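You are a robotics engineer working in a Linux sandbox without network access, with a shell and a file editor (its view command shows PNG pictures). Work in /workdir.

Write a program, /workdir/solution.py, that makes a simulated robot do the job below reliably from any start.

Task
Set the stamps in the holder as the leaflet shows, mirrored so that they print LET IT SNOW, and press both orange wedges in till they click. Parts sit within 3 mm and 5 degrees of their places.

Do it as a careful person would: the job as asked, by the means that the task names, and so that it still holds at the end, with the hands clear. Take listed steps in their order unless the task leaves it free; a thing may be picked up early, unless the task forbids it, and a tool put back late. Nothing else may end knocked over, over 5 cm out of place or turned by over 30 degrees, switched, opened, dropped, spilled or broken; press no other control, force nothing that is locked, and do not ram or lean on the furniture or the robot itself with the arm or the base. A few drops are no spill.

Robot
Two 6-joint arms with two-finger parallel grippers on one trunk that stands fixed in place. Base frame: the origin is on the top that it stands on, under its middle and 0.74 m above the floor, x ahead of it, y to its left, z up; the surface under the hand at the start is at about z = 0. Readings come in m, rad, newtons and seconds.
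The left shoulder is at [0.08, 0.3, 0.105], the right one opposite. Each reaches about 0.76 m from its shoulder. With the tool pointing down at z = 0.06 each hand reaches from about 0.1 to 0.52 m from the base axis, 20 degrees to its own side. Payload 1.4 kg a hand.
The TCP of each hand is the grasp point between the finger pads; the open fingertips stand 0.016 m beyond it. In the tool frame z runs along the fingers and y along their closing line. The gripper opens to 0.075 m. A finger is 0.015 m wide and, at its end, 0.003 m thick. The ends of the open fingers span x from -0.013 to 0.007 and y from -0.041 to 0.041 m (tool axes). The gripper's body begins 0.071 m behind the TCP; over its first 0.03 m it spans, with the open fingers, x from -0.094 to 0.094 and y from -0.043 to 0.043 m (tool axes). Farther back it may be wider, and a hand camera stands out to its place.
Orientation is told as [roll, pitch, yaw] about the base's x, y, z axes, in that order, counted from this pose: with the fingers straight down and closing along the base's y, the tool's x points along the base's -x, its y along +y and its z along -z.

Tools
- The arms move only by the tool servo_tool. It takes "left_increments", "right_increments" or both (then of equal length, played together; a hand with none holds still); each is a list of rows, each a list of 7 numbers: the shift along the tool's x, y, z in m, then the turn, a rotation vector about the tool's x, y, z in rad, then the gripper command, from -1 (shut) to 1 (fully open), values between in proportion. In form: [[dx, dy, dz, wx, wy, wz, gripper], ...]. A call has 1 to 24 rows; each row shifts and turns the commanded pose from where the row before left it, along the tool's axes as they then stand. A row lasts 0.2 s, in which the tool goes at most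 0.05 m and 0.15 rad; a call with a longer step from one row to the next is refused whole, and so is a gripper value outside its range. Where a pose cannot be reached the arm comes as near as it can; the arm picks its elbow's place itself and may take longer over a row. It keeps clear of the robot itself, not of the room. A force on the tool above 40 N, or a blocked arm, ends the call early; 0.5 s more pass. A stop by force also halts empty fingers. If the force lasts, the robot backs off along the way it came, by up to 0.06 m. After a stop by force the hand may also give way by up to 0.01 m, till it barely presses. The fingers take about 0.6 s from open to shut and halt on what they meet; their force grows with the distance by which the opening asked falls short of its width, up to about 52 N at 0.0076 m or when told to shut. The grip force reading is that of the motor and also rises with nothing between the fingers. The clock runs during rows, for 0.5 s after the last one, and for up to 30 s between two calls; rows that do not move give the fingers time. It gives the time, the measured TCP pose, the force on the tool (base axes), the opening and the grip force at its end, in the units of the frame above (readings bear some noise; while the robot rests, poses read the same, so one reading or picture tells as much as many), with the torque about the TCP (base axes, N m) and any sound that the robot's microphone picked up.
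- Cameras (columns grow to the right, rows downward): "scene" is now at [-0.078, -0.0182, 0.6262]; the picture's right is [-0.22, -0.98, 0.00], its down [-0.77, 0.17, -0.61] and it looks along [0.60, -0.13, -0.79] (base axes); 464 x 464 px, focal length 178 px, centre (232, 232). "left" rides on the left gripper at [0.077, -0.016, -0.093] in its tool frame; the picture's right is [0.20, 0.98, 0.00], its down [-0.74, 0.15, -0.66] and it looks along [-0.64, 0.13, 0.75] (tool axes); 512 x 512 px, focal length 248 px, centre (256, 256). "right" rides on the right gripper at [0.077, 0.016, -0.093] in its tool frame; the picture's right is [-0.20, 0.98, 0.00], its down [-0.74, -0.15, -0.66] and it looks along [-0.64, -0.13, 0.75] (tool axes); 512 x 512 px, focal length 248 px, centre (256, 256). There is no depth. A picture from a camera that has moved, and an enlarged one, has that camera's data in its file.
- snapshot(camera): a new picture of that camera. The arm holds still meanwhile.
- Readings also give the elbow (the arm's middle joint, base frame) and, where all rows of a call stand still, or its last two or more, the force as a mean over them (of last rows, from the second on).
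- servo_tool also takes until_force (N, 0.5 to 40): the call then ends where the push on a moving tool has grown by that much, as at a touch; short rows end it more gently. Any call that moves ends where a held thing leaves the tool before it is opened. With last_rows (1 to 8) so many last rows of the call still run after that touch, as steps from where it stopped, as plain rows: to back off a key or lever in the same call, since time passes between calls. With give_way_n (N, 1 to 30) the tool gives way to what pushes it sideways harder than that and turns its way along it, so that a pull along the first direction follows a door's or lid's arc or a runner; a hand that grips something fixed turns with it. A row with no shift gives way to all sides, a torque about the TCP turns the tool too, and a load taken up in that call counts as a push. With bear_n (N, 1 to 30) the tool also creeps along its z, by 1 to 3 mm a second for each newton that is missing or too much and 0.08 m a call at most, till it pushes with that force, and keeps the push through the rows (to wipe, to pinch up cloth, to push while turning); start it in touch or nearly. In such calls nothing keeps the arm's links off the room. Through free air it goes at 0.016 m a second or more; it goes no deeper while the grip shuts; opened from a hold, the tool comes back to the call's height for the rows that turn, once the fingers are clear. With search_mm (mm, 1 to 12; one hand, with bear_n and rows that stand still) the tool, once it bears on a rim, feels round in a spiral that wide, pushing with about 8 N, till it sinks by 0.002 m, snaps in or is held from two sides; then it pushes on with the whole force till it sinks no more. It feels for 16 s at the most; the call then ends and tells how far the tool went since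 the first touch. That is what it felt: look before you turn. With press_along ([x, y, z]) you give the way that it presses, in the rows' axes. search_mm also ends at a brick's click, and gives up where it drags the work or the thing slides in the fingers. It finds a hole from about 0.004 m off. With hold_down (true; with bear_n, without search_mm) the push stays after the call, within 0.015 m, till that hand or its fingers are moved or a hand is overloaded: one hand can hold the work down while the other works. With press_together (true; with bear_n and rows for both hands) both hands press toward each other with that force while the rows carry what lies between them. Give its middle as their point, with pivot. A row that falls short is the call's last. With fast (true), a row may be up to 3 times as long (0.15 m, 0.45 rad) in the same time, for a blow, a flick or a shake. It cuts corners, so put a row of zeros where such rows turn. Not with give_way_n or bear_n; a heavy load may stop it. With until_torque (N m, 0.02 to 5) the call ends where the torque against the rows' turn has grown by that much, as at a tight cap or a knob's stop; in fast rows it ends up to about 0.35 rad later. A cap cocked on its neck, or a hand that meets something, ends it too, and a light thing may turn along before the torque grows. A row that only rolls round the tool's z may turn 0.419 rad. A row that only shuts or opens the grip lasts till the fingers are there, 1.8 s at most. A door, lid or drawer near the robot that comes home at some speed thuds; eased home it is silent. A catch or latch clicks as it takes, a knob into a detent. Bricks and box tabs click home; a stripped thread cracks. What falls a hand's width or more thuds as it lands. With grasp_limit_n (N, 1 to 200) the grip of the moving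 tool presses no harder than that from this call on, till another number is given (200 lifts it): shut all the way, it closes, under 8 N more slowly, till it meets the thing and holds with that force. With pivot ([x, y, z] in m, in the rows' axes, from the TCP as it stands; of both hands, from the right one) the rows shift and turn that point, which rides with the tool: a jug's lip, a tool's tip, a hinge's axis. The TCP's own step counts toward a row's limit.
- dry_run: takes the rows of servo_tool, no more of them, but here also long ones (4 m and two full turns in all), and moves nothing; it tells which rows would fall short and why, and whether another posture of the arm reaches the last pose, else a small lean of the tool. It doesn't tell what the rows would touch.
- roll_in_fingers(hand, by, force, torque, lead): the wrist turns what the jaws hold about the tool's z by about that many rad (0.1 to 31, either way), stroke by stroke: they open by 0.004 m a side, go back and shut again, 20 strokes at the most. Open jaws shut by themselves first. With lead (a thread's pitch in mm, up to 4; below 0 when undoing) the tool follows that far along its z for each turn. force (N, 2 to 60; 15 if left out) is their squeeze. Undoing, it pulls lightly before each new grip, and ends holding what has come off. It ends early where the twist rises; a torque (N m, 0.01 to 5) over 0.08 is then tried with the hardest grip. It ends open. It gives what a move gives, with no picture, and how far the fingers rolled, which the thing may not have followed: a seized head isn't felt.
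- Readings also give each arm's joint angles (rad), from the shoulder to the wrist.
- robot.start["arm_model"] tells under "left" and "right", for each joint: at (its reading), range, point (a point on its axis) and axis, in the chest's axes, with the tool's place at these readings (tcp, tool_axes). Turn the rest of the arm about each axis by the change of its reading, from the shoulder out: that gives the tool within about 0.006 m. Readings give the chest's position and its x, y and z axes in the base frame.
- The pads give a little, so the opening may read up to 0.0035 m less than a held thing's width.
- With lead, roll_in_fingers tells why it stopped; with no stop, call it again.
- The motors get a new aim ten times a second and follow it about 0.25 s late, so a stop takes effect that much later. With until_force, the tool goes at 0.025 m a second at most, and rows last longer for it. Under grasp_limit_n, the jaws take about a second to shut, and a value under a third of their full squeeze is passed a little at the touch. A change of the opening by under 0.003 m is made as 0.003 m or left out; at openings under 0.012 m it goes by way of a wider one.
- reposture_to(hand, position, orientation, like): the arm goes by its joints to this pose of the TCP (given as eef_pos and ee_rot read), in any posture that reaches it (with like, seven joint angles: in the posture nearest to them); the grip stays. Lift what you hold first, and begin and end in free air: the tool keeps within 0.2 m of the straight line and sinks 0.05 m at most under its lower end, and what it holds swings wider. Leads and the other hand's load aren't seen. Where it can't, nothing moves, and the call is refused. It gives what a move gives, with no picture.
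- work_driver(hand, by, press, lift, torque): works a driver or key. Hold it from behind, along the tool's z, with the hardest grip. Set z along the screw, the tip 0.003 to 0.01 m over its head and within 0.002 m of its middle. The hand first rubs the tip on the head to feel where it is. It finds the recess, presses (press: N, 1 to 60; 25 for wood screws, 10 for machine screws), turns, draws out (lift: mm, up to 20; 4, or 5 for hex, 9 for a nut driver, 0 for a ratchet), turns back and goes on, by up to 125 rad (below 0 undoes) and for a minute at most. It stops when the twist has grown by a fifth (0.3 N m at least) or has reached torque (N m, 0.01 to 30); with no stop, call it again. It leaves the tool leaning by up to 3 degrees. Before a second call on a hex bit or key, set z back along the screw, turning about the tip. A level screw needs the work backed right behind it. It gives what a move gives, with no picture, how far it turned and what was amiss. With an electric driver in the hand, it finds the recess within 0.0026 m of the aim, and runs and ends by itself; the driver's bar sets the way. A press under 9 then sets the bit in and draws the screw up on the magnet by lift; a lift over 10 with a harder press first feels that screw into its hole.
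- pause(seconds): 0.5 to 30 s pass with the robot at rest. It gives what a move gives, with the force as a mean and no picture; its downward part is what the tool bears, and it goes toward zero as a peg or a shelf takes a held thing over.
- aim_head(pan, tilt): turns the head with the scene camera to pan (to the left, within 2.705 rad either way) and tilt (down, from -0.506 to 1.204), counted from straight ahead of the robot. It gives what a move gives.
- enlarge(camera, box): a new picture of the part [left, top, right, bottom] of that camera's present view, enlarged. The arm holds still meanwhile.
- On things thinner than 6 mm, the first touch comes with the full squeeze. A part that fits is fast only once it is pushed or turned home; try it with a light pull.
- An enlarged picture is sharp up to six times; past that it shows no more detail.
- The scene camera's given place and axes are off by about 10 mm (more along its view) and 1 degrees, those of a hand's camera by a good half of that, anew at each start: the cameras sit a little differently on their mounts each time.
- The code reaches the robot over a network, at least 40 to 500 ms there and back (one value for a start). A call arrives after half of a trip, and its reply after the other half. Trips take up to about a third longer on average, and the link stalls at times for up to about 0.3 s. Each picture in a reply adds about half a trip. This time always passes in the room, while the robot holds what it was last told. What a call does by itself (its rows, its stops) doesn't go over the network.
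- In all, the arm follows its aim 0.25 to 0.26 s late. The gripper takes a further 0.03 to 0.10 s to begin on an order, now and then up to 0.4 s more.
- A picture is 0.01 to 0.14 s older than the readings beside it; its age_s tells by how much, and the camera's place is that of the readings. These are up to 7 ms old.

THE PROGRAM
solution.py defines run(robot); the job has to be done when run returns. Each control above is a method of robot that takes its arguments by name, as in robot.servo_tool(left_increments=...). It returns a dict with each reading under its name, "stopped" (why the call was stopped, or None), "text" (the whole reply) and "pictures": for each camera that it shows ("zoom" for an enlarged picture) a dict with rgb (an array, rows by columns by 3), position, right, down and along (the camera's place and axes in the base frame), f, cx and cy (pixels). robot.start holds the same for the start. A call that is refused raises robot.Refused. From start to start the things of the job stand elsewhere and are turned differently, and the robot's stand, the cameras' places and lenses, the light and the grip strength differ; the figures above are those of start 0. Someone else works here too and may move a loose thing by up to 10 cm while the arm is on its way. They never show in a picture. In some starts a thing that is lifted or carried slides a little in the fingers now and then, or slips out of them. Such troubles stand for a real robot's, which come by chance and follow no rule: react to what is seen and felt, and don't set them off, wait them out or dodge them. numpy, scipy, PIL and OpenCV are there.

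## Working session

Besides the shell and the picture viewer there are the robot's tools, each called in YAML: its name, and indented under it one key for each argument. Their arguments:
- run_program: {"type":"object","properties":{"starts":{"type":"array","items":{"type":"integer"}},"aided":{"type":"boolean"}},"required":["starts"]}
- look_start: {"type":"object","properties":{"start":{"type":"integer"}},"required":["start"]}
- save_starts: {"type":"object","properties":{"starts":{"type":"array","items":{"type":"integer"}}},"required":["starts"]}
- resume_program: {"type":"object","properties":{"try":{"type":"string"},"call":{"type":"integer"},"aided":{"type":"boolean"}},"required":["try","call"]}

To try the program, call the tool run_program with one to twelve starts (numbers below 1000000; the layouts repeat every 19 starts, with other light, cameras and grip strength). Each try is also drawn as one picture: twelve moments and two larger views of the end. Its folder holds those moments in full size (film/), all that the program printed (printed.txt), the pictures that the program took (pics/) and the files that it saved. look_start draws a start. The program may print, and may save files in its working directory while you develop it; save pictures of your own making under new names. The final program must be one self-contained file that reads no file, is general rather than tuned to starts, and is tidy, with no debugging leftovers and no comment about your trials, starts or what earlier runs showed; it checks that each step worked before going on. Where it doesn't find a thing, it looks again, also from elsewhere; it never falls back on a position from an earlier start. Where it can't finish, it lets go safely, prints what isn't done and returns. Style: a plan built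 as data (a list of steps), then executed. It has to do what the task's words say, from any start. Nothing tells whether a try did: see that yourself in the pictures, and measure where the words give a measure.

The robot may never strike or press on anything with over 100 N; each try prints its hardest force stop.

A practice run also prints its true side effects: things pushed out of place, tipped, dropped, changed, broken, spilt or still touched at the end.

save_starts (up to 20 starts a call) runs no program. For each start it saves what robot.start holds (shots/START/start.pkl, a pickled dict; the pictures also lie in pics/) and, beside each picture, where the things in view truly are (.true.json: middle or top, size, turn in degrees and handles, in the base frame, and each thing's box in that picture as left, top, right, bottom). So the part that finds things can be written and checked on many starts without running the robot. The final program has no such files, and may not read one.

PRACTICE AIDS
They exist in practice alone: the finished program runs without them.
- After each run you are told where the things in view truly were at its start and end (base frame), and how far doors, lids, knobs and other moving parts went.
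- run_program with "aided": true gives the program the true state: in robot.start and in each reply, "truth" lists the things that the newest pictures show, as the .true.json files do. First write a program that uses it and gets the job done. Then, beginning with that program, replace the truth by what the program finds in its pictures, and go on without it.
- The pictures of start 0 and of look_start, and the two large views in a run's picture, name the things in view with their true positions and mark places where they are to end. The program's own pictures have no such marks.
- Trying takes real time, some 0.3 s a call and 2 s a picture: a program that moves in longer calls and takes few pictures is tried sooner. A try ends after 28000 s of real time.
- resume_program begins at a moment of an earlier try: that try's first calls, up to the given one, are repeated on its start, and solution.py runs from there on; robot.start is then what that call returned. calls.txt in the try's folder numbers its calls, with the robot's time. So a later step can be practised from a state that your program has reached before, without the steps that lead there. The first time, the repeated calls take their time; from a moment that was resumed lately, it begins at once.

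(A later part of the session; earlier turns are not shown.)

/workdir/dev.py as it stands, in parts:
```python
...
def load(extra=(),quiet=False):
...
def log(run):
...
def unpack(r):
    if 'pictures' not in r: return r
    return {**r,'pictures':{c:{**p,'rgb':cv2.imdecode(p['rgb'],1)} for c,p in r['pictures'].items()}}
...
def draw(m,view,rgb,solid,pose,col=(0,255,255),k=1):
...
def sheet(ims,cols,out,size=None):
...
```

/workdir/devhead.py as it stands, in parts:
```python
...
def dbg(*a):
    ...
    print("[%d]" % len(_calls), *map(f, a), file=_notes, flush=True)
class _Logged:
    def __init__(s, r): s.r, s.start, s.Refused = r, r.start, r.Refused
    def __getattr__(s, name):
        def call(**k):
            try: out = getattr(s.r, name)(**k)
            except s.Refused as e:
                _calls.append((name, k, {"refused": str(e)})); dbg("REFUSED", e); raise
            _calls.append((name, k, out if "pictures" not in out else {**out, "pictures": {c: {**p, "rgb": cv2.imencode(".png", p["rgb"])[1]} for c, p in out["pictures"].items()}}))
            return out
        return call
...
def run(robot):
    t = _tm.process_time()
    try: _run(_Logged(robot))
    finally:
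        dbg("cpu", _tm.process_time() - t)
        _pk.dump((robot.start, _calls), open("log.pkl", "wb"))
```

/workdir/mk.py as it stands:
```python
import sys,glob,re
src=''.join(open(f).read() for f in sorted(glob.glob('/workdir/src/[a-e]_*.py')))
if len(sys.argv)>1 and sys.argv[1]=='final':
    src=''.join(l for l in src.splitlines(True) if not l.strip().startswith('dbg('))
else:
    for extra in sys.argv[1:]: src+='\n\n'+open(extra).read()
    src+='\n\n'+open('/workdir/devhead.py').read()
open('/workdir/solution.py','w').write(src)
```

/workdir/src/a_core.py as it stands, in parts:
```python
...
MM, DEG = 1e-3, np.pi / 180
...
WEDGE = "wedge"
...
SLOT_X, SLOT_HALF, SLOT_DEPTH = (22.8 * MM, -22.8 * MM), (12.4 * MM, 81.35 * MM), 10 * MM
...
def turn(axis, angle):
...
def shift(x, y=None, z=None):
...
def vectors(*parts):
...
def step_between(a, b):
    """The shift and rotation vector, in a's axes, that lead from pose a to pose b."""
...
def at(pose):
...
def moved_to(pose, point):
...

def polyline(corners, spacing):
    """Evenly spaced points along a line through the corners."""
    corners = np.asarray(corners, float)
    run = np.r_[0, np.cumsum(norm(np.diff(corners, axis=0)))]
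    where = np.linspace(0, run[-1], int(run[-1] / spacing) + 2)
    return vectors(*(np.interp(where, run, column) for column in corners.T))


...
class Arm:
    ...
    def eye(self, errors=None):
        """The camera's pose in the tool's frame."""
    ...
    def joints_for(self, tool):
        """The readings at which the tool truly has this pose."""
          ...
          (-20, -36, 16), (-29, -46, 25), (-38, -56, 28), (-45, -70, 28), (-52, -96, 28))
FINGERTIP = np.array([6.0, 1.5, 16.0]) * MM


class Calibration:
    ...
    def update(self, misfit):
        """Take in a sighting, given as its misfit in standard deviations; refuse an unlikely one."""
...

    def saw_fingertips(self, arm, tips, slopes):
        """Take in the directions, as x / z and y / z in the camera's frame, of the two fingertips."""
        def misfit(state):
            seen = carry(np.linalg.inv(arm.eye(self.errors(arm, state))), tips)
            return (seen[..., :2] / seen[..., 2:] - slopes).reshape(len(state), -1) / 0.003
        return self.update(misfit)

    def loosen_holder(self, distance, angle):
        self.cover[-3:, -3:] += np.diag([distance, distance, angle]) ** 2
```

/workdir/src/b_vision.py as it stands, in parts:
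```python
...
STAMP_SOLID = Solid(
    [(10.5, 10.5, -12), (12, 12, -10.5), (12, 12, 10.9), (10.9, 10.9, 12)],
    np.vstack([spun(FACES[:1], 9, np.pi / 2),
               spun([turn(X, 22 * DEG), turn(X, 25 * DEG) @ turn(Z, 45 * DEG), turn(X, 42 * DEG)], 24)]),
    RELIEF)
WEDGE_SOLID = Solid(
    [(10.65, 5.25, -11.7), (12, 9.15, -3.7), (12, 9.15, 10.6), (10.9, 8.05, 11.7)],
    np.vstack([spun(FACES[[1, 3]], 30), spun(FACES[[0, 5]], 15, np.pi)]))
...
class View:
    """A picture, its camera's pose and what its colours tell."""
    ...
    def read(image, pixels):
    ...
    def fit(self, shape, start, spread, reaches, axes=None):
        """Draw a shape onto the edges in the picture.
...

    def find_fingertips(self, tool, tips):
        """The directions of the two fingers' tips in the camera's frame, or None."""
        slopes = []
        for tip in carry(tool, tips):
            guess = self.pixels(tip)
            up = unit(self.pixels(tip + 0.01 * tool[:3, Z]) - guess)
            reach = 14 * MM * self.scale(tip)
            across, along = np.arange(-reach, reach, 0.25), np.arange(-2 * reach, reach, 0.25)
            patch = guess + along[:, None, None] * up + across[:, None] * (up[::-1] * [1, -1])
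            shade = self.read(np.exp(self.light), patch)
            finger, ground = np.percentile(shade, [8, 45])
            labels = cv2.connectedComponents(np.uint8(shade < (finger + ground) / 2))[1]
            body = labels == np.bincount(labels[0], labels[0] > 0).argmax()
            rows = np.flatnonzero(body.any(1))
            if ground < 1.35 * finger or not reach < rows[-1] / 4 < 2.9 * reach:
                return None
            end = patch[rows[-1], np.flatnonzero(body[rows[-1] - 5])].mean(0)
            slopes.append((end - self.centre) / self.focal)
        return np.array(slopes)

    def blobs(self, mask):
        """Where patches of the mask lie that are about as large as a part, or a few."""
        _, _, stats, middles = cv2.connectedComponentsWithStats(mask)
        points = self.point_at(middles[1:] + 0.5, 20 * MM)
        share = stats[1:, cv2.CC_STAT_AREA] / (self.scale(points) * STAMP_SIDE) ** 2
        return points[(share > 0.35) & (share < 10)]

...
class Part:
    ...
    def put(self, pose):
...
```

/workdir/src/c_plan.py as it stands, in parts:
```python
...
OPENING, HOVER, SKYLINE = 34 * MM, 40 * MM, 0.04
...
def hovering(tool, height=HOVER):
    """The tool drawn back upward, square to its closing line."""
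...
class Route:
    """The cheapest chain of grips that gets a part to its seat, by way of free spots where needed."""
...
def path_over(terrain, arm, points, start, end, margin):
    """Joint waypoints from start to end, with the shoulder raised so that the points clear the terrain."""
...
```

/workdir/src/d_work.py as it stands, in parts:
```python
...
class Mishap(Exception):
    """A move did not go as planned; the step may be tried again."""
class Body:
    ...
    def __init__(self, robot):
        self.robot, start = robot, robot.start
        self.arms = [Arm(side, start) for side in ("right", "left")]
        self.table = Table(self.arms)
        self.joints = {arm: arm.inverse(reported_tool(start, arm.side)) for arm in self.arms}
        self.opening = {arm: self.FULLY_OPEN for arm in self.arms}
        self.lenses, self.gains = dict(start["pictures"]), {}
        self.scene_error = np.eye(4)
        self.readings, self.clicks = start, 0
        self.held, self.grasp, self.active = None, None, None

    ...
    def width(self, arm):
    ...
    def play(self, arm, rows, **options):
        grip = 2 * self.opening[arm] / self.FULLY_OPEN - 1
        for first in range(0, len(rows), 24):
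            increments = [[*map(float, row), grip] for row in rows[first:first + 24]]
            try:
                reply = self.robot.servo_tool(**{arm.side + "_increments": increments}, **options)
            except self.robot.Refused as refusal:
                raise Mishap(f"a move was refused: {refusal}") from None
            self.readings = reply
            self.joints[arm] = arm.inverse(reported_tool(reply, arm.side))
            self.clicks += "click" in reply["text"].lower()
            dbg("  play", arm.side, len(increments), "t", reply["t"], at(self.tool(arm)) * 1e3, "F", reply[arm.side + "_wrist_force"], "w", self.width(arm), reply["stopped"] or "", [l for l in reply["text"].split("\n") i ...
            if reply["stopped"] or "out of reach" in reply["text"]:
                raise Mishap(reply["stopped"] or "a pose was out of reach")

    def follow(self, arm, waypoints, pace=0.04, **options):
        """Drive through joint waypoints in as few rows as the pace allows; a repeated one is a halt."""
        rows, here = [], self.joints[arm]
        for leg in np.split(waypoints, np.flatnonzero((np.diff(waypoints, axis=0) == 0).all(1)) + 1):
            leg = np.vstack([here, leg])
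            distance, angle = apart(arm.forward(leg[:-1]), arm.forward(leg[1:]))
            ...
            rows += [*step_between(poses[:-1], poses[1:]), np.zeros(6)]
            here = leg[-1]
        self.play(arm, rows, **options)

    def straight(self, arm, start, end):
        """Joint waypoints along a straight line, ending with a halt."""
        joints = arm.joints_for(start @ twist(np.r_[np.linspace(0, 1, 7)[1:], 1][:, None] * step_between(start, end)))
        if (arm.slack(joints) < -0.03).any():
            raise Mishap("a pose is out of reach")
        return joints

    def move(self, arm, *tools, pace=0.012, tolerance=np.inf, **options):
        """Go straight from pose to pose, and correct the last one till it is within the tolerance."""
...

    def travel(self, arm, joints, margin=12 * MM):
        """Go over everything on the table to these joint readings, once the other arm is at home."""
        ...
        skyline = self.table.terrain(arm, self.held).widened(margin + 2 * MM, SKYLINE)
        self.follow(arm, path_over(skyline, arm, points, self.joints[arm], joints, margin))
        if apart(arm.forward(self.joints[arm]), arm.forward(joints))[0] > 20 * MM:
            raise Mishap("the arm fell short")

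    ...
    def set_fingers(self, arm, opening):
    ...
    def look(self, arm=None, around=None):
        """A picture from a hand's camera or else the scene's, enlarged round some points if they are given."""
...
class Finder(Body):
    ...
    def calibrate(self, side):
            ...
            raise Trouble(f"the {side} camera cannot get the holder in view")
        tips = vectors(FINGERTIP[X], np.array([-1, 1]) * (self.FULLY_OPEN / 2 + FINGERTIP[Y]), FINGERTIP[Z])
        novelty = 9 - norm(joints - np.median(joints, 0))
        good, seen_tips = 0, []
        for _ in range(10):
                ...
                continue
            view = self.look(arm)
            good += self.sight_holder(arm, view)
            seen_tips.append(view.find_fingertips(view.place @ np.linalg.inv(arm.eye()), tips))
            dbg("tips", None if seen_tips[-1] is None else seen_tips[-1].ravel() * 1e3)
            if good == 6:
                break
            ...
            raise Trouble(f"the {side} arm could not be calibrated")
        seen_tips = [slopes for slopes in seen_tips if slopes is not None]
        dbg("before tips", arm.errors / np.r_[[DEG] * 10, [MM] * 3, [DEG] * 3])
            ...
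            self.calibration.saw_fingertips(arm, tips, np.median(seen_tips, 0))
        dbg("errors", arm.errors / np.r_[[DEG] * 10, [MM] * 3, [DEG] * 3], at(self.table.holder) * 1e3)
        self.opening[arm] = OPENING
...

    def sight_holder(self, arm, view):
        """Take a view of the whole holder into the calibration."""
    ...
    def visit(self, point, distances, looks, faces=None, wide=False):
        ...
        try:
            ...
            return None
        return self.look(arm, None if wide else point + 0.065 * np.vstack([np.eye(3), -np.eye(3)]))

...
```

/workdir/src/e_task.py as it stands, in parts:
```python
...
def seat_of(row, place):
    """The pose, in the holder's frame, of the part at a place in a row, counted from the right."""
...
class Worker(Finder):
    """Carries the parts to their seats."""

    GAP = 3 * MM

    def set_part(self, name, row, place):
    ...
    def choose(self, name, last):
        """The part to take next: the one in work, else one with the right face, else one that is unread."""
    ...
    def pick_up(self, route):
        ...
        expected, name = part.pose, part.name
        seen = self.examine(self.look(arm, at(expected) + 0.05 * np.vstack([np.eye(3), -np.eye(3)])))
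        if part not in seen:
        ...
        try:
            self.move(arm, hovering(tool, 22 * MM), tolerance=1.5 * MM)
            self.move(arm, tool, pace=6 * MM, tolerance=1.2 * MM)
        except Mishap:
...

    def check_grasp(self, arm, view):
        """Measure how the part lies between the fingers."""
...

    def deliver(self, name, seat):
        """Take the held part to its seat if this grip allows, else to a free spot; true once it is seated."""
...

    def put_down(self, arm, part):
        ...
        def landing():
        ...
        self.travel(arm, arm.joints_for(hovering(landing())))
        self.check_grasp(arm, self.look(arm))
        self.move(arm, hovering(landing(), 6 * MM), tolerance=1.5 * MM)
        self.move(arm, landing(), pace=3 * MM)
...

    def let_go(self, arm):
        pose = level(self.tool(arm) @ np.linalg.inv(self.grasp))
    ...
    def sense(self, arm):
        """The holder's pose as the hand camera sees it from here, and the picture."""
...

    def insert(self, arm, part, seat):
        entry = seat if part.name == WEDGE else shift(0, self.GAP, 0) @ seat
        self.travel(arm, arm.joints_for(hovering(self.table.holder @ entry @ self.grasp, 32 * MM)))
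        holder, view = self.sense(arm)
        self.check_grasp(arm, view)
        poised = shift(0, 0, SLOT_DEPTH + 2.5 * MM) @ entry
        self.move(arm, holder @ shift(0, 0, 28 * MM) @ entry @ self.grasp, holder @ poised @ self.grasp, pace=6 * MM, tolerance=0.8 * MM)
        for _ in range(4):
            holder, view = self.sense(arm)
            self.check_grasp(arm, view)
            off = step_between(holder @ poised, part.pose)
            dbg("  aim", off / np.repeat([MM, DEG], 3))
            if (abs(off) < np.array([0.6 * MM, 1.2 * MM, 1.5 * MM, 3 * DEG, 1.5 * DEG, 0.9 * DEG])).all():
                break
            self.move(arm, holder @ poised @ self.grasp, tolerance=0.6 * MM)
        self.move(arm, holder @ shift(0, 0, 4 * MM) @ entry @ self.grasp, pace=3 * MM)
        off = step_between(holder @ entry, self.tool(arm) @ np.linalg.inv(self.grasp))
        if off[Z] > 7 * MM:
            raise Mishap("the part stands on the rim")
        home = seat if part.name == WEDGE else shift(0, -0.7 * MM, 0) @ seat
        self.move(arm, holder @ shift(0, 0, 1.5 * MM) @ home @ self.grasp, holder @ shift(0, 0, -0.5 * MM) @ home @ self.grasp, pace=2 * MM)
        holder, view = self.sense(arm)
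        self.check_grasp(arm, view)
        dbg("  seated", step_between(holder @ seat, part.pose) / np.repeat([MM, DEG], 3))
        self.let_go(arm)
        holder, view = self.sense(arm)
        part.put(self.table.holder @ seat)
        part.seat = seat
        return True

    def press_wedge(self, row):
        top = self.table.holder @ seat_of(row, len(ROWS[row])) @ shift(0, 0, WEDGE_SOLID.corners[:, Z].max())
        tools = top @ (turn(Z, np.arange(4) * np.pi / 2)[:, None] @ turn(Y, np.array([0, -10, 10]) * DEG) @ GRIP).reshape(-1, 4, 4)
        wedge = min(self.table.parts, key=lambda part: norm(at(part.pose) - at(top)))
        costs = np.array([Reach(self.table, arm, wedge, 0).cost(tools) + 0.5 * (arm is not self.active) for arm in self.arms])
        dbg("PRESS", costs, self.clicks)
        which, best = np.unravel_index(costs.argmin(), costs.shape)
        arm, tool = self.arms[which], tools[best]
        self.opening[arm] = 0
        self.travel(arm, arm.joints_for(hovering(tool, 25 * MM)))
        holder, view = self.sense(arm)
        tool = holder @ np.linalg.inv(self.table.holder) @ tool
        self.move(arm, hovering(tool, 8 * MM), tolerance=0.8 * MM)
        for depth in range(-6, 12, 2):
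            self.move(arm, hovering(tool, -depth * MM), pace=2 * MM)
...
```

```bash
cd /workdir; python3 - <<'E'
import re
p='src/d_work.py';s=open(p).read()
s=s.replace('''        self.opening = {arm: self.FULLY_OPEN for arm in self.arms}
''','''        self.aim = dict(self.joints)
        self.opening = {arm: self.FULLY_OPEN for arm in self.arms}
''')
s=s.replace('''            if reply["stopped"] or "out of reach" in reply["text"]:
                raise Mishap(reply["stopped"] or "a pose was out of reach")
''','''            if reply["stopped"] or "out of reach" in reply["text"]:
                self.aim[arm] = self.joints[arm]
                raise Mishap(reply["stopped"] or "a pose was out of reach")
''')
s=s.replace('''            except self.robot.Refused as refusal:
                raise''','''            except self.robot.Refused as refusal:
                self.aim[arm] = self.joints[arm]
                raise''')
s=s.replace('''        rows, here = [], self.joints[arm]
''','''        rows, here = [], self.aim[arm]
''')
s=s.replace('''            here = leg[-1]
        self.play(arm, rows, **options)
''','''            here = leg[-1]
        self.aim[arm] = here
        self.play(arm, rows, **options)

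    def settle(self, arm, share=0.25):
        """In free air, let part of what the arm trails its command count toward the next move."""
        self.aim[arm] = self.aim[arm] + share * (self.joints[arm] - self.aim[arm])
''')
a=s.index('    def move(self'); b=s.index('    def travel(self')
s=s[:a]+'''    def move(self, arm, *tools, pace=0.012, **options):
        """Go straight from pose to pose."""
        poses = [arm.tool(self.aim[arm]), *tools]
        self.follow(arm, np.vstack([self.straight(arm, a, b) for a, b in zip(poses, tools)])[:-1], pace, **options)
        dbg("  off", step_between(tools[-1], self.tool(arm)) / np.repeat([MM, DEG], 3))

    def feel(self, arm, tool, force, pace=2 * MM):
        """Go slowly toward a pose; true if something was met on the way."""
        try:
            self.move(arm, tool, pace=pace, until_force=force)
        except Mishap:
            if not self.readings["stopped"]:
                raise
            return True
        return False

'''+s[b:]
s=s.replace('''path_over(skyline, arm, points, self.joints[arm], joints, margin))
''','''path_over(skyline, arm, points, self.aim[arm], joints, margin))
        self.settle(arm)
''')
# drop the fingertips
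s=s.replace('''        tips = vectors(FINGERTIP[X], np.array([-1, 1]) * (self.FULLY_OPEN / 2 + FINGERTIP[Y]), FINGERTIP[Z])
''','')
s=s.replace('good, seen_tips = 0, []','good = 0')
s=s.replace('''            view = self.look(arm)
            good += self.sight_holder(arm, view)
            seen_tips.append(view.find_fingertips(view.place @ np.linalg.inv(arm.eye()), tips))
            dbg("tips", None if seen_tips[-1] is None else seen_tips[-1].ravel() * 1e3)
''','''            good += self.sight_holder(arm, self.look(arm))
''')
a=s.index('        seen_tips = [slopes'); b=s.index('        dbg("errors"')
s=s[:a]+s[b:]
open(p,'w').write(s)
p='src/a_core.py';s=open(p).read()
a=s.index('    def saw_fingertips'); b=s.index('    def loosen_holder')
s=s[:a]+s[b:]
s=s.replace('FINGERTIP = np.array([6.0, 1.5, 16.0]) * MM\n','')
open(p,'w').write(s)
p='src/b_vision.py';s=open(p).read()
a=s.index('    def find_fingertips'); b=s.index('    def blobs')
open('old_fingertips.txt','w').write(s[a:b])
s=s[:a]+s[b:]
open(p,'w').write(s)

p='src/e_task.py';s=open(p).read()
a=s.index('''        try:
            self.move(arm, hovering(tool, 22 * MM), tolerance'''); b=s.index('    def check_grasp')
s=s[:a]+'''        self.move(arm, hovering(tool, 24 * MM))
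        self.settle(arm)
        if self.feel(arm, tool, 12, 5 * MM):
            self.table.bans.append((arm, tool))
            raise Mishap("the fingers met something")
        self.set_fingers(arm, 0)
        across = np.ptp(part.solid.envelope @ grasp[:3, Y])
        if not -4.5 * MM < self.width(arm) - across < 2 * MM:
            self.set_fingers(arm, OPENING)
            raise Mishap("the grip missed")
        x, _, z, _, pitch, _ = step_between(tool, self.tool(arm))
        self.held, self.grasp, self.route = part, grasp @ shift(x, 0, z) @ turn(Y, pitch), route
        part.looks = []
        self.check_grasp(arm)
        self.move(arm, hovering(tool))

'''+s[b:]
a=s.index('    def check_grasp'); b=s.index('    def deliver')
s=s[:a]+'''    def check_grasp(self, arm):
        """Measure how the part lies between the fingers."""
        part = self.held
        view = self.look(arm, at(self.tool(arm) @ np.linalg.inv(self.grasp)) + 0.03 * np.vstack([np.eye(3), -np.eye(3)]))
        tool = self.tool(arm)
        pose, shares = view.fit(part.solid, tool @ np.linalg.inv(self.grasp), [2 * MM, 2 * MM, 2 * MM, 0.5 * DEG, 3 * DEG, 0.5 * DEG],
                                np.array([3, 2, 1.5, 1, 1]) * MM, tool)
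        dbg("  grasp", shares, step_between(tool, moved_to(tool, at(pose)))[:3] / MM, at(np.linalg.inv(self.grasp)) / MM, step_between(np.linalg.inv(self.grasp), np.linalg.inv(tool) @ pose)[3:] / DEG)
        keep("grasp", part.name, arm.errors, self.grasp, view.place, tool)
        part.put(tool @ np.linalg.inv(self.grasp))

'''+s[b:]
open(p,'w').write(s)
p='devhead.py';s=open(p).read()
s=s.replace('class _Logged','_kept = []\ndef keep(*a): _kept.append((len(_calls),) + a)\nclass _Logged')
s=s.replace('''open("log.pkl", "wb"))''','''open("log.pkl", "wb"))
        _pk.dump(_kept, open("kept.pkl", "wb"))''')
open(p,'w').write(s)
p='mk.py';s=open(p).read()
s=s.replace(".startswith('dbg(')",".startswith(('dbg(','keep('))")
open(p,'w').write(s)
E
cat > x_cap.py <<'E'
def _cap(self,name,row,place):
    seat=seat_of(row,place)
    part=self.choose(name,None)
    self.pick_up(Route(self.table,part,seat))
    arm=self.active
    entry=shift(0,20*MM,0)@seat
    self.travel(arm, arm.joints_for(hovering(self.table.holder @ entry @ self.grasp, 32 * MM)))
    holder,view=self.sense(arm)
    self.check_grasp(arm)
    for dx in (0,0,0.7,-0.7,1.4,-1.4,2.1,-2.1,2.8,-2.8,0):
        e=shift(dx*MM,0,0)@entry
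        self.move(arm,holder@shift(0,0,13*MM)@e@self.grasp,pace=4*MM); self.settle(arm)
        holder,view=self.sense(arm)
        self.move(arm,holder@shift(0,0,12.5*MM)@e@self.grasp,pace=4*MM); self.settle(arm)
        before=step_between(holder@entry,self.tool(arm)@np.linalg.inv(self.grasp))
        met=self.feel(arm,holder@shift(0,0,3*MM)@e@self.grasp,18,1.5*MM)
        dbg("CAP",dx,met,before/np.repeat([MM,DEG],3),step_between(holder@entry,self.tool(arm)@np.linalg.inv(self.grasp))/np.repeat([MM,DEG],3))
        self.check_grasp(arm)
        self.move(arm,holder@shift(0,0,15*MM)@e@self.grasp,pace=4*MM); self.settle(arm)
    self.move(arm,holder@shift(0,0,12.5*MM)@entry@self.grasp,pace=4*MM); self.settle(arm)
    self.feel(arm,holder@shift(0,0,2*MM)@entry@self.grasp,18,1.5*MM)
    for dy in (3,1,0,-1,-2,-3,-4,-6,0):
        self.move(arm,holder@shift(0,dy*MM,2*MM)@seat@self.grasp,pace=2*MM)
        h,view=self.sense(arm)
        dbg("PUSH",dy,step_between(holder@seat,self.tool(arm)@np.linalg.inv(self.grasp))/np.repeat([MM,DEG],3))
    self.check_grasp(arm)
    self.feel(arm,holder@shift(0,0,-6*MM)@seat@self.grasp,8,1*MM)
    dbg("FLOOR",step_between(holder@seat,self.tool(arm)@np.linalg.inv(self.grasp))/np.repeat([MM,DEG],3))
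    self.check_grasp(arm)
    self.let_go(arm)
    self.sense(arm)
Worker.cap=_cap
_mp=make_plan
def make_plan(): return _mp()[:5]+[("cap","cap",("L",0,0))]
E
python3 mk.py x_cap.py
```

```text
(no output)
```

run_program:
  starts: [8]

```text
start 8: the program ran to its end; ended at 245 s after 171 calls; force stops 0; side effects: none; picture: runs/009_start8/film.png
truly, at the start (base frame, m): letter l stamp middle [0.278, -0.018, 0.021], turned -90.0 degrees; letter e stamp middle [0.153, -0.35, 0.021], turned 114.0 degrees; letter t stamp middle [0.273, -0.326, 0.021], turned 153.0 degrees; snowflake peg stamp middle [0.214, 0.005, 0.021], turned 179.0 degrees; letter i stamp middle [0.155, -0.417, 0.021], turned -81.0 degrees; letter t stamp middle [0.297, 0.027, 0.021], turned -84.0 degrees; snowflake peg stamp middle [0.208, 0.081, 0.021], turned -163.0 degrees; letter s stamp middle [0.311, 0.122, 0.021], turned 30.0 degrees; letter n stamp middle [0.34, -0.463, 0.021], turned 67.0 degrees; letter o stamp middle [0.143, 0.102, 0.021], turned -147.0 degrees; letter w stamp middle [0.337, -0.294, 0.021], turned 165.0 degrees; snowflake peg stamp middle [0.223, -0.413, 0.021], turned 73.0 degrees; locking wedge middle [0.365, -0.174, 0.017], turned 136.0 degrees; locking wedge middle [0.388, -0.305, 0.017], turned -28.0 degrees; snowflake t-shirt middle [0.233, 0.329, 0.032], its own corners (two of the hem, then the upper outer ends) [[0.154, 0.325, 0.001], [0.226, 0.333, 0.001], [0.282, 0.231, 0.001], [0.178, 0.406, 0.001]], the middle of its top edge [0.317, 0.306, 0.005], 20% lying open; stamp holder middle [0.255, -0.17, 0.018], turned -90.0 degrees
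truly, at the end (base frame, m): letter l stamp middle [0.278, -0.237, 0.03], turned -89.0 degrees; letter e stamp middle [0.153, -0.35, 0.021], turned 114.0 degrees; letter t stamp middle [0.273, -0.326, 0.021], turned 153.0 degrees; snowflake peg stamp middle [0.214, 0.005, 0.021], turned 179.0 degrees; letter t stamp middle [0.297, 0.027, 0.021], turned -84.0 degrees; snowflake peg stamp middle [0.208, 0.081, 0.021], turned -163.0 degrees; letter s stamp middle [0.311, 0.122, 0.021], turned 30.0 degrees; letter n stamp middle [0.34, -0.463, 0.021], turned 67.0 degrees; letter o stamp middle [0.143, 0.102, 0.021], turned -147.0 degrees; letter w stamp middle [0.337, -0.294, 0.021], turned 165.0 degrees; snowflake peg stamp middle [0.223, -0.413, 0.021], turned 73.0 degrees; locking wedge middle [0.365, -0.174, 0.017], turned 136.0 degrees; locking wedge middle [0.388, -0.305, 0.017], turned -28.0 degrees; stamp holder middle [0.255, -0.17, 0.018], turned -90.0 degrees; green project board middle [0.295, -0.17, 0.004], turned -90.0 degrees; greeting leaflet middle [0.57, -0.17, 0.133], turned -90.0 degrees
Done.
```

```bash
cd /workdir; grep errors runs/009*/notes.txt; sed -n '/== cap/,$p' runs/009_start8/notes.txt | grep -v '  off ' | cut -c1-250
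```

```text
[18] errors [-0.72  0.53 -0.71 -0.99 -1.75  0.04 -0.01 -0.01  0.57  0.5  -9.44  5.35 -5.84  0.45 -0.11  0.1 ] [ 262.31 -168.02   27.  ]
[34] errors [ 0.57  0.04  0.27 -0.03 -1.39  1.02  0.03  0.04  0.59  0.52 -1.55 -2.56 -4.51  0.23  0.02  0.18] [ 261.75 -166.28   27.  ]
[69] ===== cap
[69] PICK L right 0.000 [284.37 -13.96  39.21] tilt -0.000
[70]   play right 14 t 142.700 [285.99 -13.35  79.56] F [1.1, 1.4, 0.9] w 0.034  
[71]  part? stamp 1.145 [284.12 -12.53  22.11]
[71]   moved [-0.22 -1.56 -1.1   0.    0.   -0.57]
[71]   is L [0.99 0.76 0.59] up [-0.  0.  1.] yaw -89.350
[71]  part? stamp 0.337 [299.42  32.15  20.29]
[72]   play right 3 t 144.600 [284.38 -17.82  60.85] F [2.4, 3.0, -0.1] w 0.034  
[73]   play right 6 t 146.400 [283.91 -16.43  40.24] F [-0.4, -1.0, 0.7] w 0.034  
[74]   play right 1 t 147.500 [284.12 -15.53  39.53] F [-1.9, -2.9, 0.0] w 0.023  
[75]   grasp [np.float64(0.6759674241368596), np.float64(0.6725200435506764)] [-4.25  0.68 18.27] [-3.   -0.   17.42] [ 0.88 -0.02  0.14]
[76]   play right 5 t 149.500 [285.32 -14.72  77.17] F [0.4, 1.2, -1.7] w 0.023  
[77]   play right 7 t 151.600 [ 284.24 -219.2    77.61] F [1.8, 0.8, 1.0] w 0.023  
[78]   holder 0.888 [ 0.67  1.03 -1.47 -0.22  0.33  0.21]
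[79]   grasp [np.float64(0.6494387763055113), np.float64(0.5930604295796706)] [-4.66  0.66 18.9 ] [-3.   -0.   17.42] [2.2  0.01 0.09]
[80]   play right 7 t 154.200 [ 286.72 -216.94   59.59] F [-0.1, -0.5, 0.7] w 0.023  
[81]   holder 0.911 [ 0.47  1.59 -1.98 -0.2   0.38  0.25]
[82]   play right 2 t 155.600 [ 286.01 -216.62   57.99] F [-0.1, -0.7, 0.6] w 0.023  
[83]   play right 8 t 157.800 [ 285.96 -216.59   47.31] F [0.0, -0.4, 0.8] w 0.023  
[83] CAP 0 False [ 0.12 -0.04 13.51 -0.03 -0.15 -0.07] [ 0.12  0.    2.83 -0.15 -0.09 -0.07]
[84]   grasp [np.float64(0.5609857529144114), np.float64(0.6634243533606938)] [-2.79  1.14 17.14] [-3.   -0.   17.42] [0.23 0.01 0.06]
[85]   play right 4 t 159.600 [ 286.29 -216.32   58.28] F [-0.7, 0.5, -1.8] w 0.023  
[86]   play right 2 t 160.600 [ 286.01 -216.72   57.78] F [1.5, 1.8, 0.5] w 0.023  
[87]   holder 0.907 [ 0.82  1.   -1.79 -0.18  0.33  0.11]
[88]   play right 2 t 162.000 [ 284.91 -217.31   56.87] F [1.3, 1.3, 0.2] w 0.023  
[89]   play right 8 t 164.300 [ 285.97 -217.21   49.24] F [-0.3, 0.4, 0.6] w 0.023  
[89] CAP 0 False [-1.23 -0.08 12.19 -0.17  0.01  0.06] [-0.09  0.07  4.58 -0.06 -0.1  -0.05]
[90]   grasp [np.float64(0.6097890533761571), np.float64(0.6894844186807051)] [-2.5   1.05 16.91] [-3.   -0.   17.42] [-0.28 -0.03  0.09]
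[91]   play right 4 t 166.100 [ 285.6  -216.82   59.8 ] F [-0.5, 0.1, -1.4] w 0.023  
[92]   play right 2 t 167.100 [ 286.01 -216.73   59.4 ] F [-0.7, -0.2, 0.4] w 0.023  
[93]   holder 0.912 [ 0.65  0.89 -1.85 -0.2   0.36  0.12]
[94]   play right 2 t 168.500 [ 286.42 -216.63   58.39] F [-1.2, 0.3, -0.2] w 0.023  
[95]   play right 8 t 170.700 [ 285.57 -217.1    49.11] F [-0.3, 0.2, 1.2] w 0.023  
[95] CAP 0.700 False [ 0.46  0.71 13.78 -0.03 -0.13  0.06] [-0.41  0.25  4.49 -0.15  0.15  0.05]
[96]   grasp [np.float64(0.5985427544332227), np.float64(0.7009768805245655)] [-2.96  0.78 17.4 ] [-3.   -0.   17.42] [-1.01 -0.03  0.1 ]
[97]   play right 4 t 172.500 [ 286.75 -217.14   59.54] F [-0.4, 0.8, -1.6] w 0.023  
[98]   play right 2 t 173.500 [ 286.14 -217.54   58.83] F [1.4, 0.9, 0.3] w 0.023  
[99]   holder 0.899 [ 0.88  0.62 -1.98 -0.17  0.33  0.  ]
[100]   play right 2 t 174.900 [ 285.36 -217.63   57.06] F [0.9, 1.0, -0.7] w 0.023  
[101]   play right 8 t 177.200 [ 285.08 -217.5    48.45] F [0.2, 0.1, 1.5] w 0.023  
[101] CAP -0.700 False [-0.84  0.05 12.6  -0.07  0.29  0.05] [-0.98  0.22  3.99 -0.01  0.01  0.06]
[102]   grasp [np.float64(0.5946838016990814), np.float64(0.6846483781729484)] [-3.17  0.73 17.62] [-3.   -0.   17.42] [-0.56 -0.03  0.11]
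[103]   play right 4 t 178.900 [ 285.72 -216.72   58.1 ] F [-0.2, -1.7, -1.3] w 0.023  
[104]   play right 2 t 180.000 [ 286.14 -216.83   57.59] F [-0.8, -1.6, -2.0] w 0.023  
[105]   holder 0.908 [ 0.52  1.18 -1.94 -0.17  0.35  0.17]
[106]   play right 2 t 181.300 [ 286.04 -216.83   57.18] F [-0.4, -0.6, 0.0] w 0.023  
[107]   play right 8 t 183.600 [ 286.53 -217.93   48.01] F [0.4, 0.5, 1.6] w 0.023  
[107] CAP 1.400 False [ 0.13  0.23 12.69 -0.01  0.05 -0.11] [ 0.61 -0.87  3.51 -0.07  0.27 -0.29]
[108]   grasp [np.float64(0.6076807270183806), np.float64(0.6702393604669372)] [-2.83  1.15 17.22] [-3.   -0.   17.42] [0.13 0.   0.08]
[109]   play right 4 t 185.400 [ 288.31 -218.3    58.5 ] F [-0.7, 0.4, -1.1] w 0.023  
[110]   play right 2 t 186.500 [ 285.44 -217.03   57.7 ] F [1.9, 1.7, -0.2] w 0.023  
[111]   holder 0.915 [ 0.29  1.64 -1.62 -0.2   0.29  0.26]
[112]   play right 2 t 187.800 [ 285.13 -216.51   57.7 ] F [1.0, -0.1, -0.5] w 0.023  
[113]   play right 8 t 190.100 [ 284.94 -216.69   48.01] F [0.8, -0.5, 0.7] w 0.023  
[113] CAP -1.400 False [-0.66  0.09 12.84  0.13  0.22 -0.03] [-0.62 -0.02  3.16  0.25 -0.34 -0.01]
[114]   grasp [np.float64(0.5844174864655481), np.float64(0.7098901253541096)] [-2.9   0.78 17.34] [-3.   -0.   17.42] [-0.97 -0.02  0.09]
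[115]   play right 4 t 191.800 [ 284.59 -216.8    58.02] F [0.7, 0.1, -2.0] w 0.023  
[116]   play right 2 t 192.900 [ 287.04 -216.85   58.32] F [-2.0, -0.4, -0.6] w 0.023  
[117]   holder 0.917 [ 1.22  0.3  -1.94 -0.22  0.39 -0.01]
[118]   play right 2 t 194.300 [ 288.09 -218.39   57.82] F [-0.5, 0.6, 0.7] w 0.023  
[119]   play right 8 t 196.100 [ 286.88 -218.97   56.28] F [-1.4, -0.5, -0.4] w 0.023 stopped in row 6 (right hand): the force on the tool changed by as much as was asked; the commanded pose now lies on the row's line, as far along as the tool got ["
[119] CAP 2.100 True [ 1.7  -0.37 13.32  0.15 -0.3   0.14] [ 0.47 -1.   11.76 -0.08 -0.24  0.13]
[120]   grasp [np.float64(0.711391392682085), np.float64(0.5839065002137583)] [-4.39  0.7  18.89] [-3.   -0.   17.42] [1.4  0.03 0.07]
[121]   play right 2 t 197.500 [ 289.29 -217.08   59.25] F [-1.7, -0.6, -1.4] w 0.023  
[122]   play right 3 t 198.700 [ 285.58 -218.45   57.44] F [0.7, 0.1, 0.2] w 0.023  
[123]   holder 0.911 [ 0.77  1.06 -1.68 -0.17  0.3   0.07]
[124]   play right 2 t 200.100 [ 284.97 -218.24   57.66] F [1.9, 1.2, 0.6] w 0.023  
[125]   play right 8 t 202.400 [ 285.07 -216.28   47.83] F [0.1, -1.5, 0.9] w 0.023  
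[125] CAP -2.100 False [-1.21 -1.02 12.88 -0.07  0.43  0.1 ] [-0.97  0.98  3.05 -0.01  0.22 -0.01]
[126]   grasp [np.float64(0.5864058759971025), np.float64(0.6635618923092477)] [-3.25  0.7  17.72] [-3.   -0.   17.42] [-0.94 -0.04  0.12]
[127]   play right 4 t 204.200 [ 286.63 -215.72   58.57] F [0.5, -0.3, -1.6] w 0.023  
[128]   play right 3 t 205.400 [ 289.05 -215.25   58.55] F [-1.2, -0.8, -0.3] w 0.023  
[129]   holder 0.925 [ 1.24  0.73 -1.72 -0.18  0.44 -0.01]
[130]   play right 2 t 206.800 [ 289.1  -216.57   57.66] F [0.4, 0.8, -0.6] w 0.023  
[131]   play right 8 t 208.700 [ 289.   -217.58   56.66] F [0.1, -0.5, 2.4] w 0.023 stopped in row 7 (right hand): the force on the tool changed by as much as was asked; the commanded pose now lies on the row's line, as far along as the tool got ["st
[131] CAP 2.800 True [ 2.6   0.99 12.99  0.07  0.08 -0.33] [ 2.58 -0.04 11.98 -0.05 -0.21 -0.32]
[132]   grasp [np.float64(0.7131736924181883), np.float64(0.5813001055107762)] [-4.41  0.68 18.9 ] [-3.   -0.   17.42] [ 1.39 -0.01  0.09]
[133]   play right 2 t 210.100 [ 289.52 -216.7    58.13] F [-0.8, -0.3, -1.6] w 0.023  
[134]   play right 3 t 211.400 [ 283.96 -218.53   56.71] F [2.8, 0.7, 0.6] w 0.023  
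[135]   holder 0.951 [ 0.37  1.54 -1.69 -0.2   0.29  0.28]
[136]   play right 2 t 212.700 [ 283.6  -218.     56.58] F [3.0, 0.3, 3.6] w 0.023  
[137]   play right 8 t 214.800 [ 283.77 -218.2    56.56] F [-1.0, -0.7, 2.5] w 0.023 stopped in row 7 (right hand): the force on the tool changed by as much as was asked; the commanded pose now lies on the row's line, as far along as the tool got ["s
[137] CAP -2.800 True [-2.28 -1.37 11.77 -0.16  0.09  0.41] [-2.05 -1.63 11.73 -0.38 -0.08  0.41]
[138]   grasp [np.float64(0.6895471061308831), np.float64(0.6051291697784753)] [-4.17  0.62 18.67] [-3.   -0.   17.42] [ 1.16 -0.08  0.08]
[139]   play right 2 t 216.200 [ 283.07 -214.97   58.48] F [0.4, -1.0, -1.4] w 0.023  
[140]   play right 2 t 217.200 [ 285.33 -215.81   57.13] F [-0.9, -0.6, -0.1] w 0.023  
[141]   holder 0.928 [ 1.24  0.8  -1.87 -0.18  0.33  0.02]
[142]   play right 2 t 218.600 [ 286.23 -215.42   57.02] F [-1.3, 0.1, -1.3] w 0.023  
[143]   play right 8 t 220.800 [ 285.8  -216.4    47.49] F [-1.2, 0.2, 0.6] w 0.023  
[143] CAP 0 False [-0.25  2.16 12.46  0.28  0.08  0.05] [-0.61  1.23  2.93  0.34  0.02 -0.12]
[144]   grasp [np.float64(0.578897977696955), np.float64(0.6729751049421978)] [-3.06  0.73 17.5 ] [-3.   -0.   17.42] [-1.17 -0.06  0.15]
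[145]   play right 4 t 222.600 [ 286.36 -216.34   58.44] F [0.1, 0.3, -1.9] w 0.023  
[146]   play right 2 t 223.700 [ 285.24 -216.42   57.32] F [0.7, 1.0, 0.3] w 0.023  
[147]   play right 9 t 226.200 [ 285.27 -216.09   48.4 ] F [1.6, 0.1, 0.5] w 0.023  
[148]   play right 10 t 228.800 [ 286.11 -233.03   46.59] F [1.5, 3.4, 4.8] w 0.023  
[149]   holder 0.910 [ 1.28 -0.12 -1.94 -0.02  0.08 -0.11]
[149] PUSH 3 [ 0.98  4.87  2.13  0.42 -0.06 -0.49]
[150]   play right 2 t 230.200 [ 286.04 -235.27   46.82] F [1.9, 2.6, 5.6] w 0.023  
[151]   holder 0.942 [ 0.93 -0.19 -2.21 -0.1   0.16 -0.1 ]
[151] PUSH 1 [ 0.56  2.47  1.97  0.43 -0.14 -0.45]
[152]   play right 2 t 231.600 [ 286.06 -235.58   46.83] F [0.8, 3.1, 6.8] w 0.023  
[153]   holder 0.937 [ 0.99 -0.27 -2.17 -0.05  0.09 -0.13]
[153] PUSH 0 [ 0.61  2.12  1.92  0.46 -0.13 -0.48]
[154]   play right 2 t 232.900 [ 286.16 -235.79   46.63] F [1.9, 3.6, 5.4] w 0.023  
[155]   holder 0.939 [ 1.27 -0.06 -2.   -0.08  0.15 -0.09]
[155] PUSH -1 [ 0.93  2.07  2.18  0.5  -0.14 -0.49]
[156]   play right 2 t 234.200 [ 286.42 -237.13   47.07] F [0.3, 2.8, 6.9] w 0.023  
[157]   holder 0.951 [ 1.29 -0.45 -2.01 -0.12  0.13 -0.09]
[157] PUSH -2 [ 1.12  0.88  2.23  0.68 -0.06 -0.58]
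[158]   play right 2 t 235.600 [ 286.14 -238.46   46.88] F [1.7, 3.0, 7.4] w 0.023  
[159]   holder 0.939 [ 1.21 -0.32 -2.17 -0.1   0.18 -0.08]
[159] PUSH -3 [ 0.9  -0.36  2.07  0.74 -0.18 -0.39]
[160]   play right 2 t 236.900 [ 286.06 -239.37   46.79] F [1.5, 1.3, 2.4] w 0.023  
[161]   holder 0.932 [ 0.89 -0.55 -1.88 -0.08  0.14 -0.08]
[161] PUSH -4 [ 0.48 -1.45  2.3   0.71 -0.11 -0.41]
[162]   play right 2 t 238.300 [ 285.77 -239.88   46.89] F [1.5, 1.0, 2.6] w 0.023  
[163]   holder 0.945 [ 0.92 -0.25 -1.68  0.05  0.03 -0.15]
[163] PUSH -6 [ 0.39 -1.86  2.3   0.7  -0.12 -0.4 ]
[164]   play right 4 t 240.100 [ 285.35 -236.79   47.  ] F [-1.0, -1.4, -1.2] w 0.023  
[165]   holder 0.955 [ 0.34  1.04 -1.5   0.12  0.05  0.09]
[165] PUSH 0 [-0.22  1.08  2.26  0.26  0.05  0.11]
[166]   grasp [np.float64(0.47581064290343694), np.float64(0.6881084317196323)] [-2.97  0.76 17.42] [-3.   -0.   17.42] [-0.37 -0.05  0.07]
[167]   play right 9 t 242.100 [ 285.47 -237.3    47.  ] F [0.0, -0.4, 1.1] w 0.023 stopped in row 4 (right hand): the force on the tool changed by as much as was asked; the commanded pose now lies on the row's line, as far along as the tool got ["st
[167] FLOOR [-1.11  0.33  2.37  0.31 -0.07 -0.06]
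[168]   grasp [np.float64(0.4773802253185888), np.float64(0.690277547227556)] [-2.96  0.76 17.41] [-3.   -0.   17.42] [-0.49 -0.05  0.07]
[169]   play right 1 t 243.400 [ 285.88 -237.41   47.  ] F [0.4, 1.0, 0.2] w 0.034  
[170]   play right 4 t 244.900 [ 285.89 -236.77   78.64] F [0.2, 0.6, -0.5] w 0.034  
[171]   holder 0.921 [ 0.43  0.34 -1.28 -0.34  0.28  0.1 ]
[171] cpu 18.632
```

```bash
cd /workdir; python3 t4.py 009 147 168 | cut -c1-150; cat > t5.py <<'E'
from dev import *
m=load();globals().update({k:v for k,v in m.__dict__.items() if k[0]!='_'})
run=sys.argv[1]
st,calls=log(run);kept=pickle.load(open(glob.glob(f'runs/{run}*/kept.pkl')[0],'rb'))
ims=[]
for n,kind,name,err,grasp,place,tool in [k for k in kept if k[1]=='grasp' and (len(sys.argv)<3 or k[0] in eval(sys.argv[2]))]:
    pic=unpack(calls[n-1][2])['pictures']['zoom']
    view=View(pic,place,np.ones(3,np.float32))
    rgb=np.clip(255*(pic['rgb']/255.)**0.7,0,255).astype(np.uint8).copy()
    draw(m,view,rgb,WEDGE_SOLID if name==WEDGE else STAMP_SOLID,tool@np.linalg.inv(grasp))
    cv2.putText(rgb,str(n),(5,25),0,0.8,(255,255,0),2);ims.append(rgb)
sheet(ims,3,'pics/hand.png',400)
E
python3 t5.py 009 "(75,79,84,120,132,168)"
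```

```text
147 9 [-0.13 -0.3  10.5 ] meas-cmd [ -0.03   1.27 -27.65] lag [-0.34  2.72  4.05 -6.59  0.03 -0.  ] [1.6, 0.1, 0.5]
148 10 [16.65  0.52  0.77] meas-cmd [ -0.18   0.59 -25.86] lag [-0.15  2.51  3.95 -6.16  0.15 -0.44] [1.5, 3.4, 4.8]
150 2 [1.96 0.06 0.09] meas-cmd [  0.07   0.67 -26.06] lag [-0.16  2.69  3.83 -6.11  0.1  -0.33] [1.9, 2.6, 5.6]
152 2 [0.98 0.03 0.04] meas-cmd [ -0.61   0.64 -26.1 ] lag [-0.26  2.66  3.88 -6.1   0.15 -0.44] [0.8, 3.1, 6.8]
154 2 [0.98 0.03 0.04] meas-cmd [ -1.39   0.52 -25.93] lag [-0.41  2.54  3.95 -6.06  0.15 -0.64] [1.9, 3.6, 5.4]
156 2 [0.98 0.03 0.04] meas-cmd [ -1.05   0.31 -26.33] lag [-0.16  2.6   4.04 -6.15  0.37 -0.5 ] [0.3, 2.8, 6.9]
158 2 [0.98 0.03 0.04] meas-cmd [ -0.74   0.6  -26.12] lag [-0.16  2.76  3.85 -6.06  0.34 -0.32] [1.7, 3.0, 7.4]
160 2 [0.98 0.03 0.04] meas-cmd [ -0.83   0.68 -26.03] lag [-0.18  2.77  3.82 -6.04  0.34 -0.35] [1.5, 1.3, 2.4]
162 2 [1.95 0.06 0.09] meas-cmd [ -2.28   0.93 -26.19] lag [-0.53  2.71  3.91 -6.07  0.34 -0.69] [1.5, 1.0, 2.6]
164 4 [-5.86 -0.19 -0.27] meas-cmd [  0.59   1.36 -26.24] lag [-0.22  2.77  3.77 -6.34 -0.    0.11] [-1.0, -1.4, -1.2]
167 9 [-0.3  -0.02  7.95] meas-cmd [  1.39   1.29 -34.17] lag [-0.09  3.62  4.94 -8.35 -0.    0.13] [0.0, -0.4, 1.1]
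```

View /workdir/pics/hand.png

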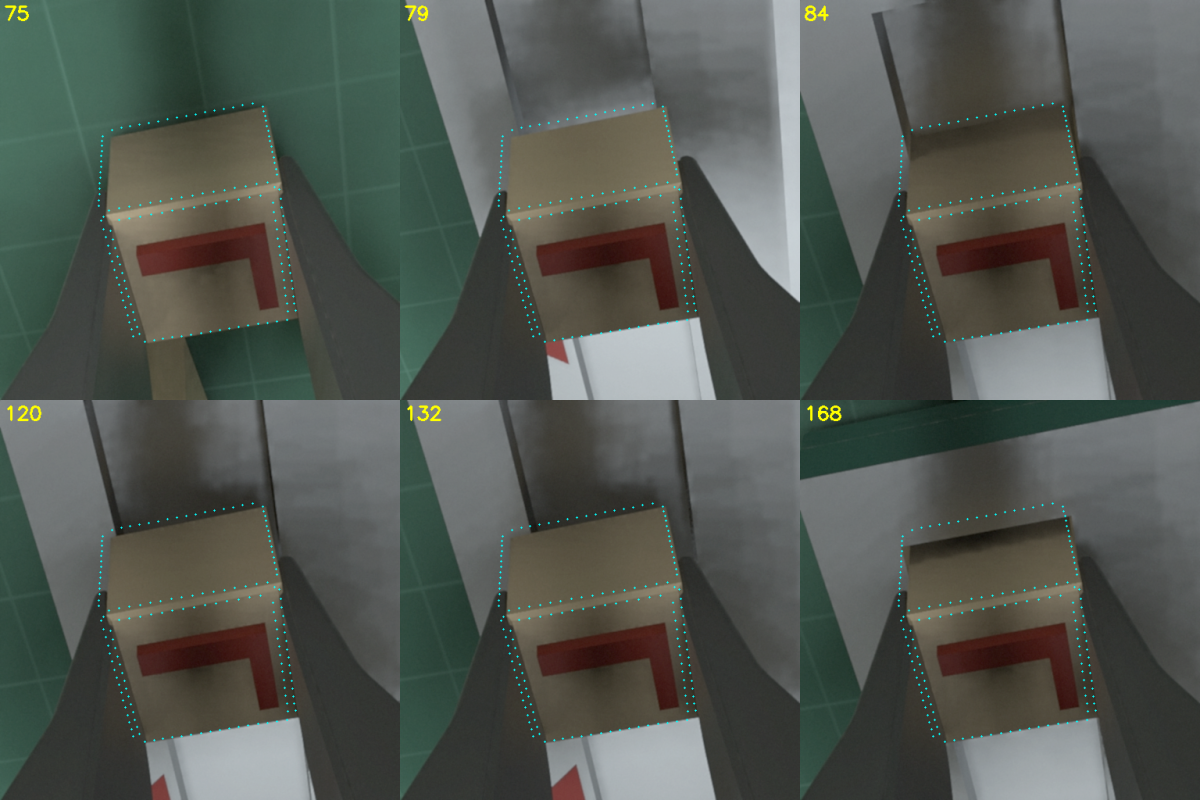

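```bash
cd /workdir; python3 - <<'E'
p='src/e_task.py';s=open(p).read()
a=s.index('    def check_grasp'); b=s.index('    def deliver')
s=s[:a]+'''    def check_grasp(self, arm, sideways=0.3 * MM):
        """Measure how the part lies between the fingers."""
        part = self.held
        view = self.look(arm, cloud(at(self.tool(arm) @ np.linalg.inv(self.grasp)), 30 * MM))
        tool = self.tool(arm)
        pose, shares = view.fit(part.solid, tool @ np.linalg.inv(self.grasp), [2 * MM, sideways, 2 * MM, 0.3 * DEG, 3 * DEG, 0.3 * DEG],
                                np.array([3, 2, 1.5, 1, 1]) * MM, tool)
        dbg("  grasp", np.array(shares), step_between(tool, moved_to(tool, at(pose)))[:3] / MM, at(np.linalg.inv(self.grasp)) / MM, step_between(np.linalg.inv(self.grasp), np.linalg.inv(tool) @ pose)[3:] / DEG)
        keep("grasp", part.name, arm.errors, self.grasp, view.place, tool)
        if shares[0] > 0.45:
            self.grasp = np.linalg.inv(pose) @ tool
        part.put(tool @ np.linalg.inv(self.grasp))

'''+s[b:]
s=s.replace('''        self.check_grasp(arm)
        self.move(arm, hovering(tool))
''','''        self.move(arm, hovering(tool))
        self.check_grasp(arm, 2 * MM)
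''')
s=s.replace("at(expected) + 0.05 * np.vstack([np.eye(3), -np.eye(3)])","cloud(at(expected), 50 * MM)")
a=s.index('''        self.check_grasp(arm, self.look(arm))
        self.move(arm, hovering(landing(), 6'''); b=s.index('    def let_go')
s=s[:a]+'''        self.check_grasp(arm)
        self.move(arm, hovering(landing(), 8 * MM))
        self.feel(arm, hovering(landing(), -4 * MM), 6)
        dbg("  landed", step_between(landing(), self.tool(arm)) / np.repeat([MM, DEG], 3))
        self.let_go(arm)

'''+s[b:]
a=s.index('    def insert'); b=s.index('    def press_wedge')
s=s[:a]+'''    def insert(self, arm, part, seat):
        entry = seat if part.name == WEDGE else shift(0, self.GAP, 0) @ seat

        def tool_at(x, y, z):
            return holder @ shift(x, y, z) @ entry @ self.grasp

        def miss():
            return step_between(moved_to(holder, at(holder @ entry)), self.tool(arm) @ np.linalg.inv(self.grasp) @ moved_to(entry, 0).T)

        holder = self.table.holder
        self.travel(arm, arm.joints_for(tool_at(0, 0, 36 * MM)))
        holder, view = self.sense(arm)
        self.check_grasp(arm)
        self.move(arm, tool_at(0, 0, 30 * MM), tool_at(0, 0, SLOT_DEPTH + 4 * MM), pace=6 * MM)
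        for sideways in np.array([0, 0, 1.5, -1.5, 3, -3]) * MM:
            for _ in range(4):
                self.settle(arm, 0.4)
                holder, view = self.sense(arm)
                dbg("  aim", miss() / np.repeat([MM, DEG], 3))
                if (abs(miss() - [sideways, 0, SLOT_DEPTH + 3 * MM, 0, 0, 0]) < self.TOLERANCE).all():
                    break
                self.move(arm, tool_at(sideways, 0, SLOT_DEPTH + 3 * MM), pace=4 * MM)
            met = self.feel(arm, tool_at(sideways, 0, 3 * MM), 15, 1.5 * MM)
            dbg("  IN", met, miss() / np.repeat([MM, DEG], 3))
            if miss()[Z] < 7 * MM:
                break
            self.move(arm, tool_at(sideways, 0, SLOT_DEPTH + 4 * MM), pace=4 * MM)
        else:
            raise Mishap("the part does not enter the slot")
        along = 0 if part.name == WEDGE else -self.GAP - 3 * MM
        self.move(arm, tool_at(0, along, 2.5 * MM), pace=2 * MM)
        dbg("  packed", miss() / np.repeat([MM, DEG], 3))
        self.feel(arm, tool_at(0, along, -4 * MM), 7, 1.5 * MM)
        dbg("  floor", miss() / np.repeat([MM, DEG], 3))
        self.let_go(arm)
        holder, view = self.sense(arm)
        view = self.look(arm, cloud(at(holder @ seat), 35 * MM))
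        keep("seated", part.name, holder, seat, view.place)
        part.put(self.table.holder @ seat)
        part.seat = seat
        return True

'''+s[b:]
s=s.replace("    GAP = 3 * MM\n","    GAP = 5 * MM\n    TOLERANCE = np.array([0.8 * MM, 2 * MM, 2 * MM, 3 * DEG, 1.5 * DEG, 1 * DEG])\n")
s=s.replace("self.move(arm, hovering(tool, 8 * MM), tolerance=0.8 * MM)","self.move(arm, hovering(tool, 8 * MM))")
s=s.replace("for depth in range(-6, 12, 2):","for depth in range(-6, 12, 1):")
open(p,'w').write(s)
p='src/d_work.py';s=open(p).read()
s=s.replace("point + 0.065 * np.vstack([np.eye(3), -np.eye(3)])","cloud(point, 65 * MM)")
open(p,'w').write(s)
p='src/a_core.py';s=open(p).read()
s=s.replace('''def polyline(''','''def cloud(point, radius):
    """Six points that stand round a point."""
    return point + radius * np.vstack([np.eye(3), -np.eye(3)])


def polyline(''')
open(p,'w').write(s)
E
python3 mk.py
```

```text
(no output)
```

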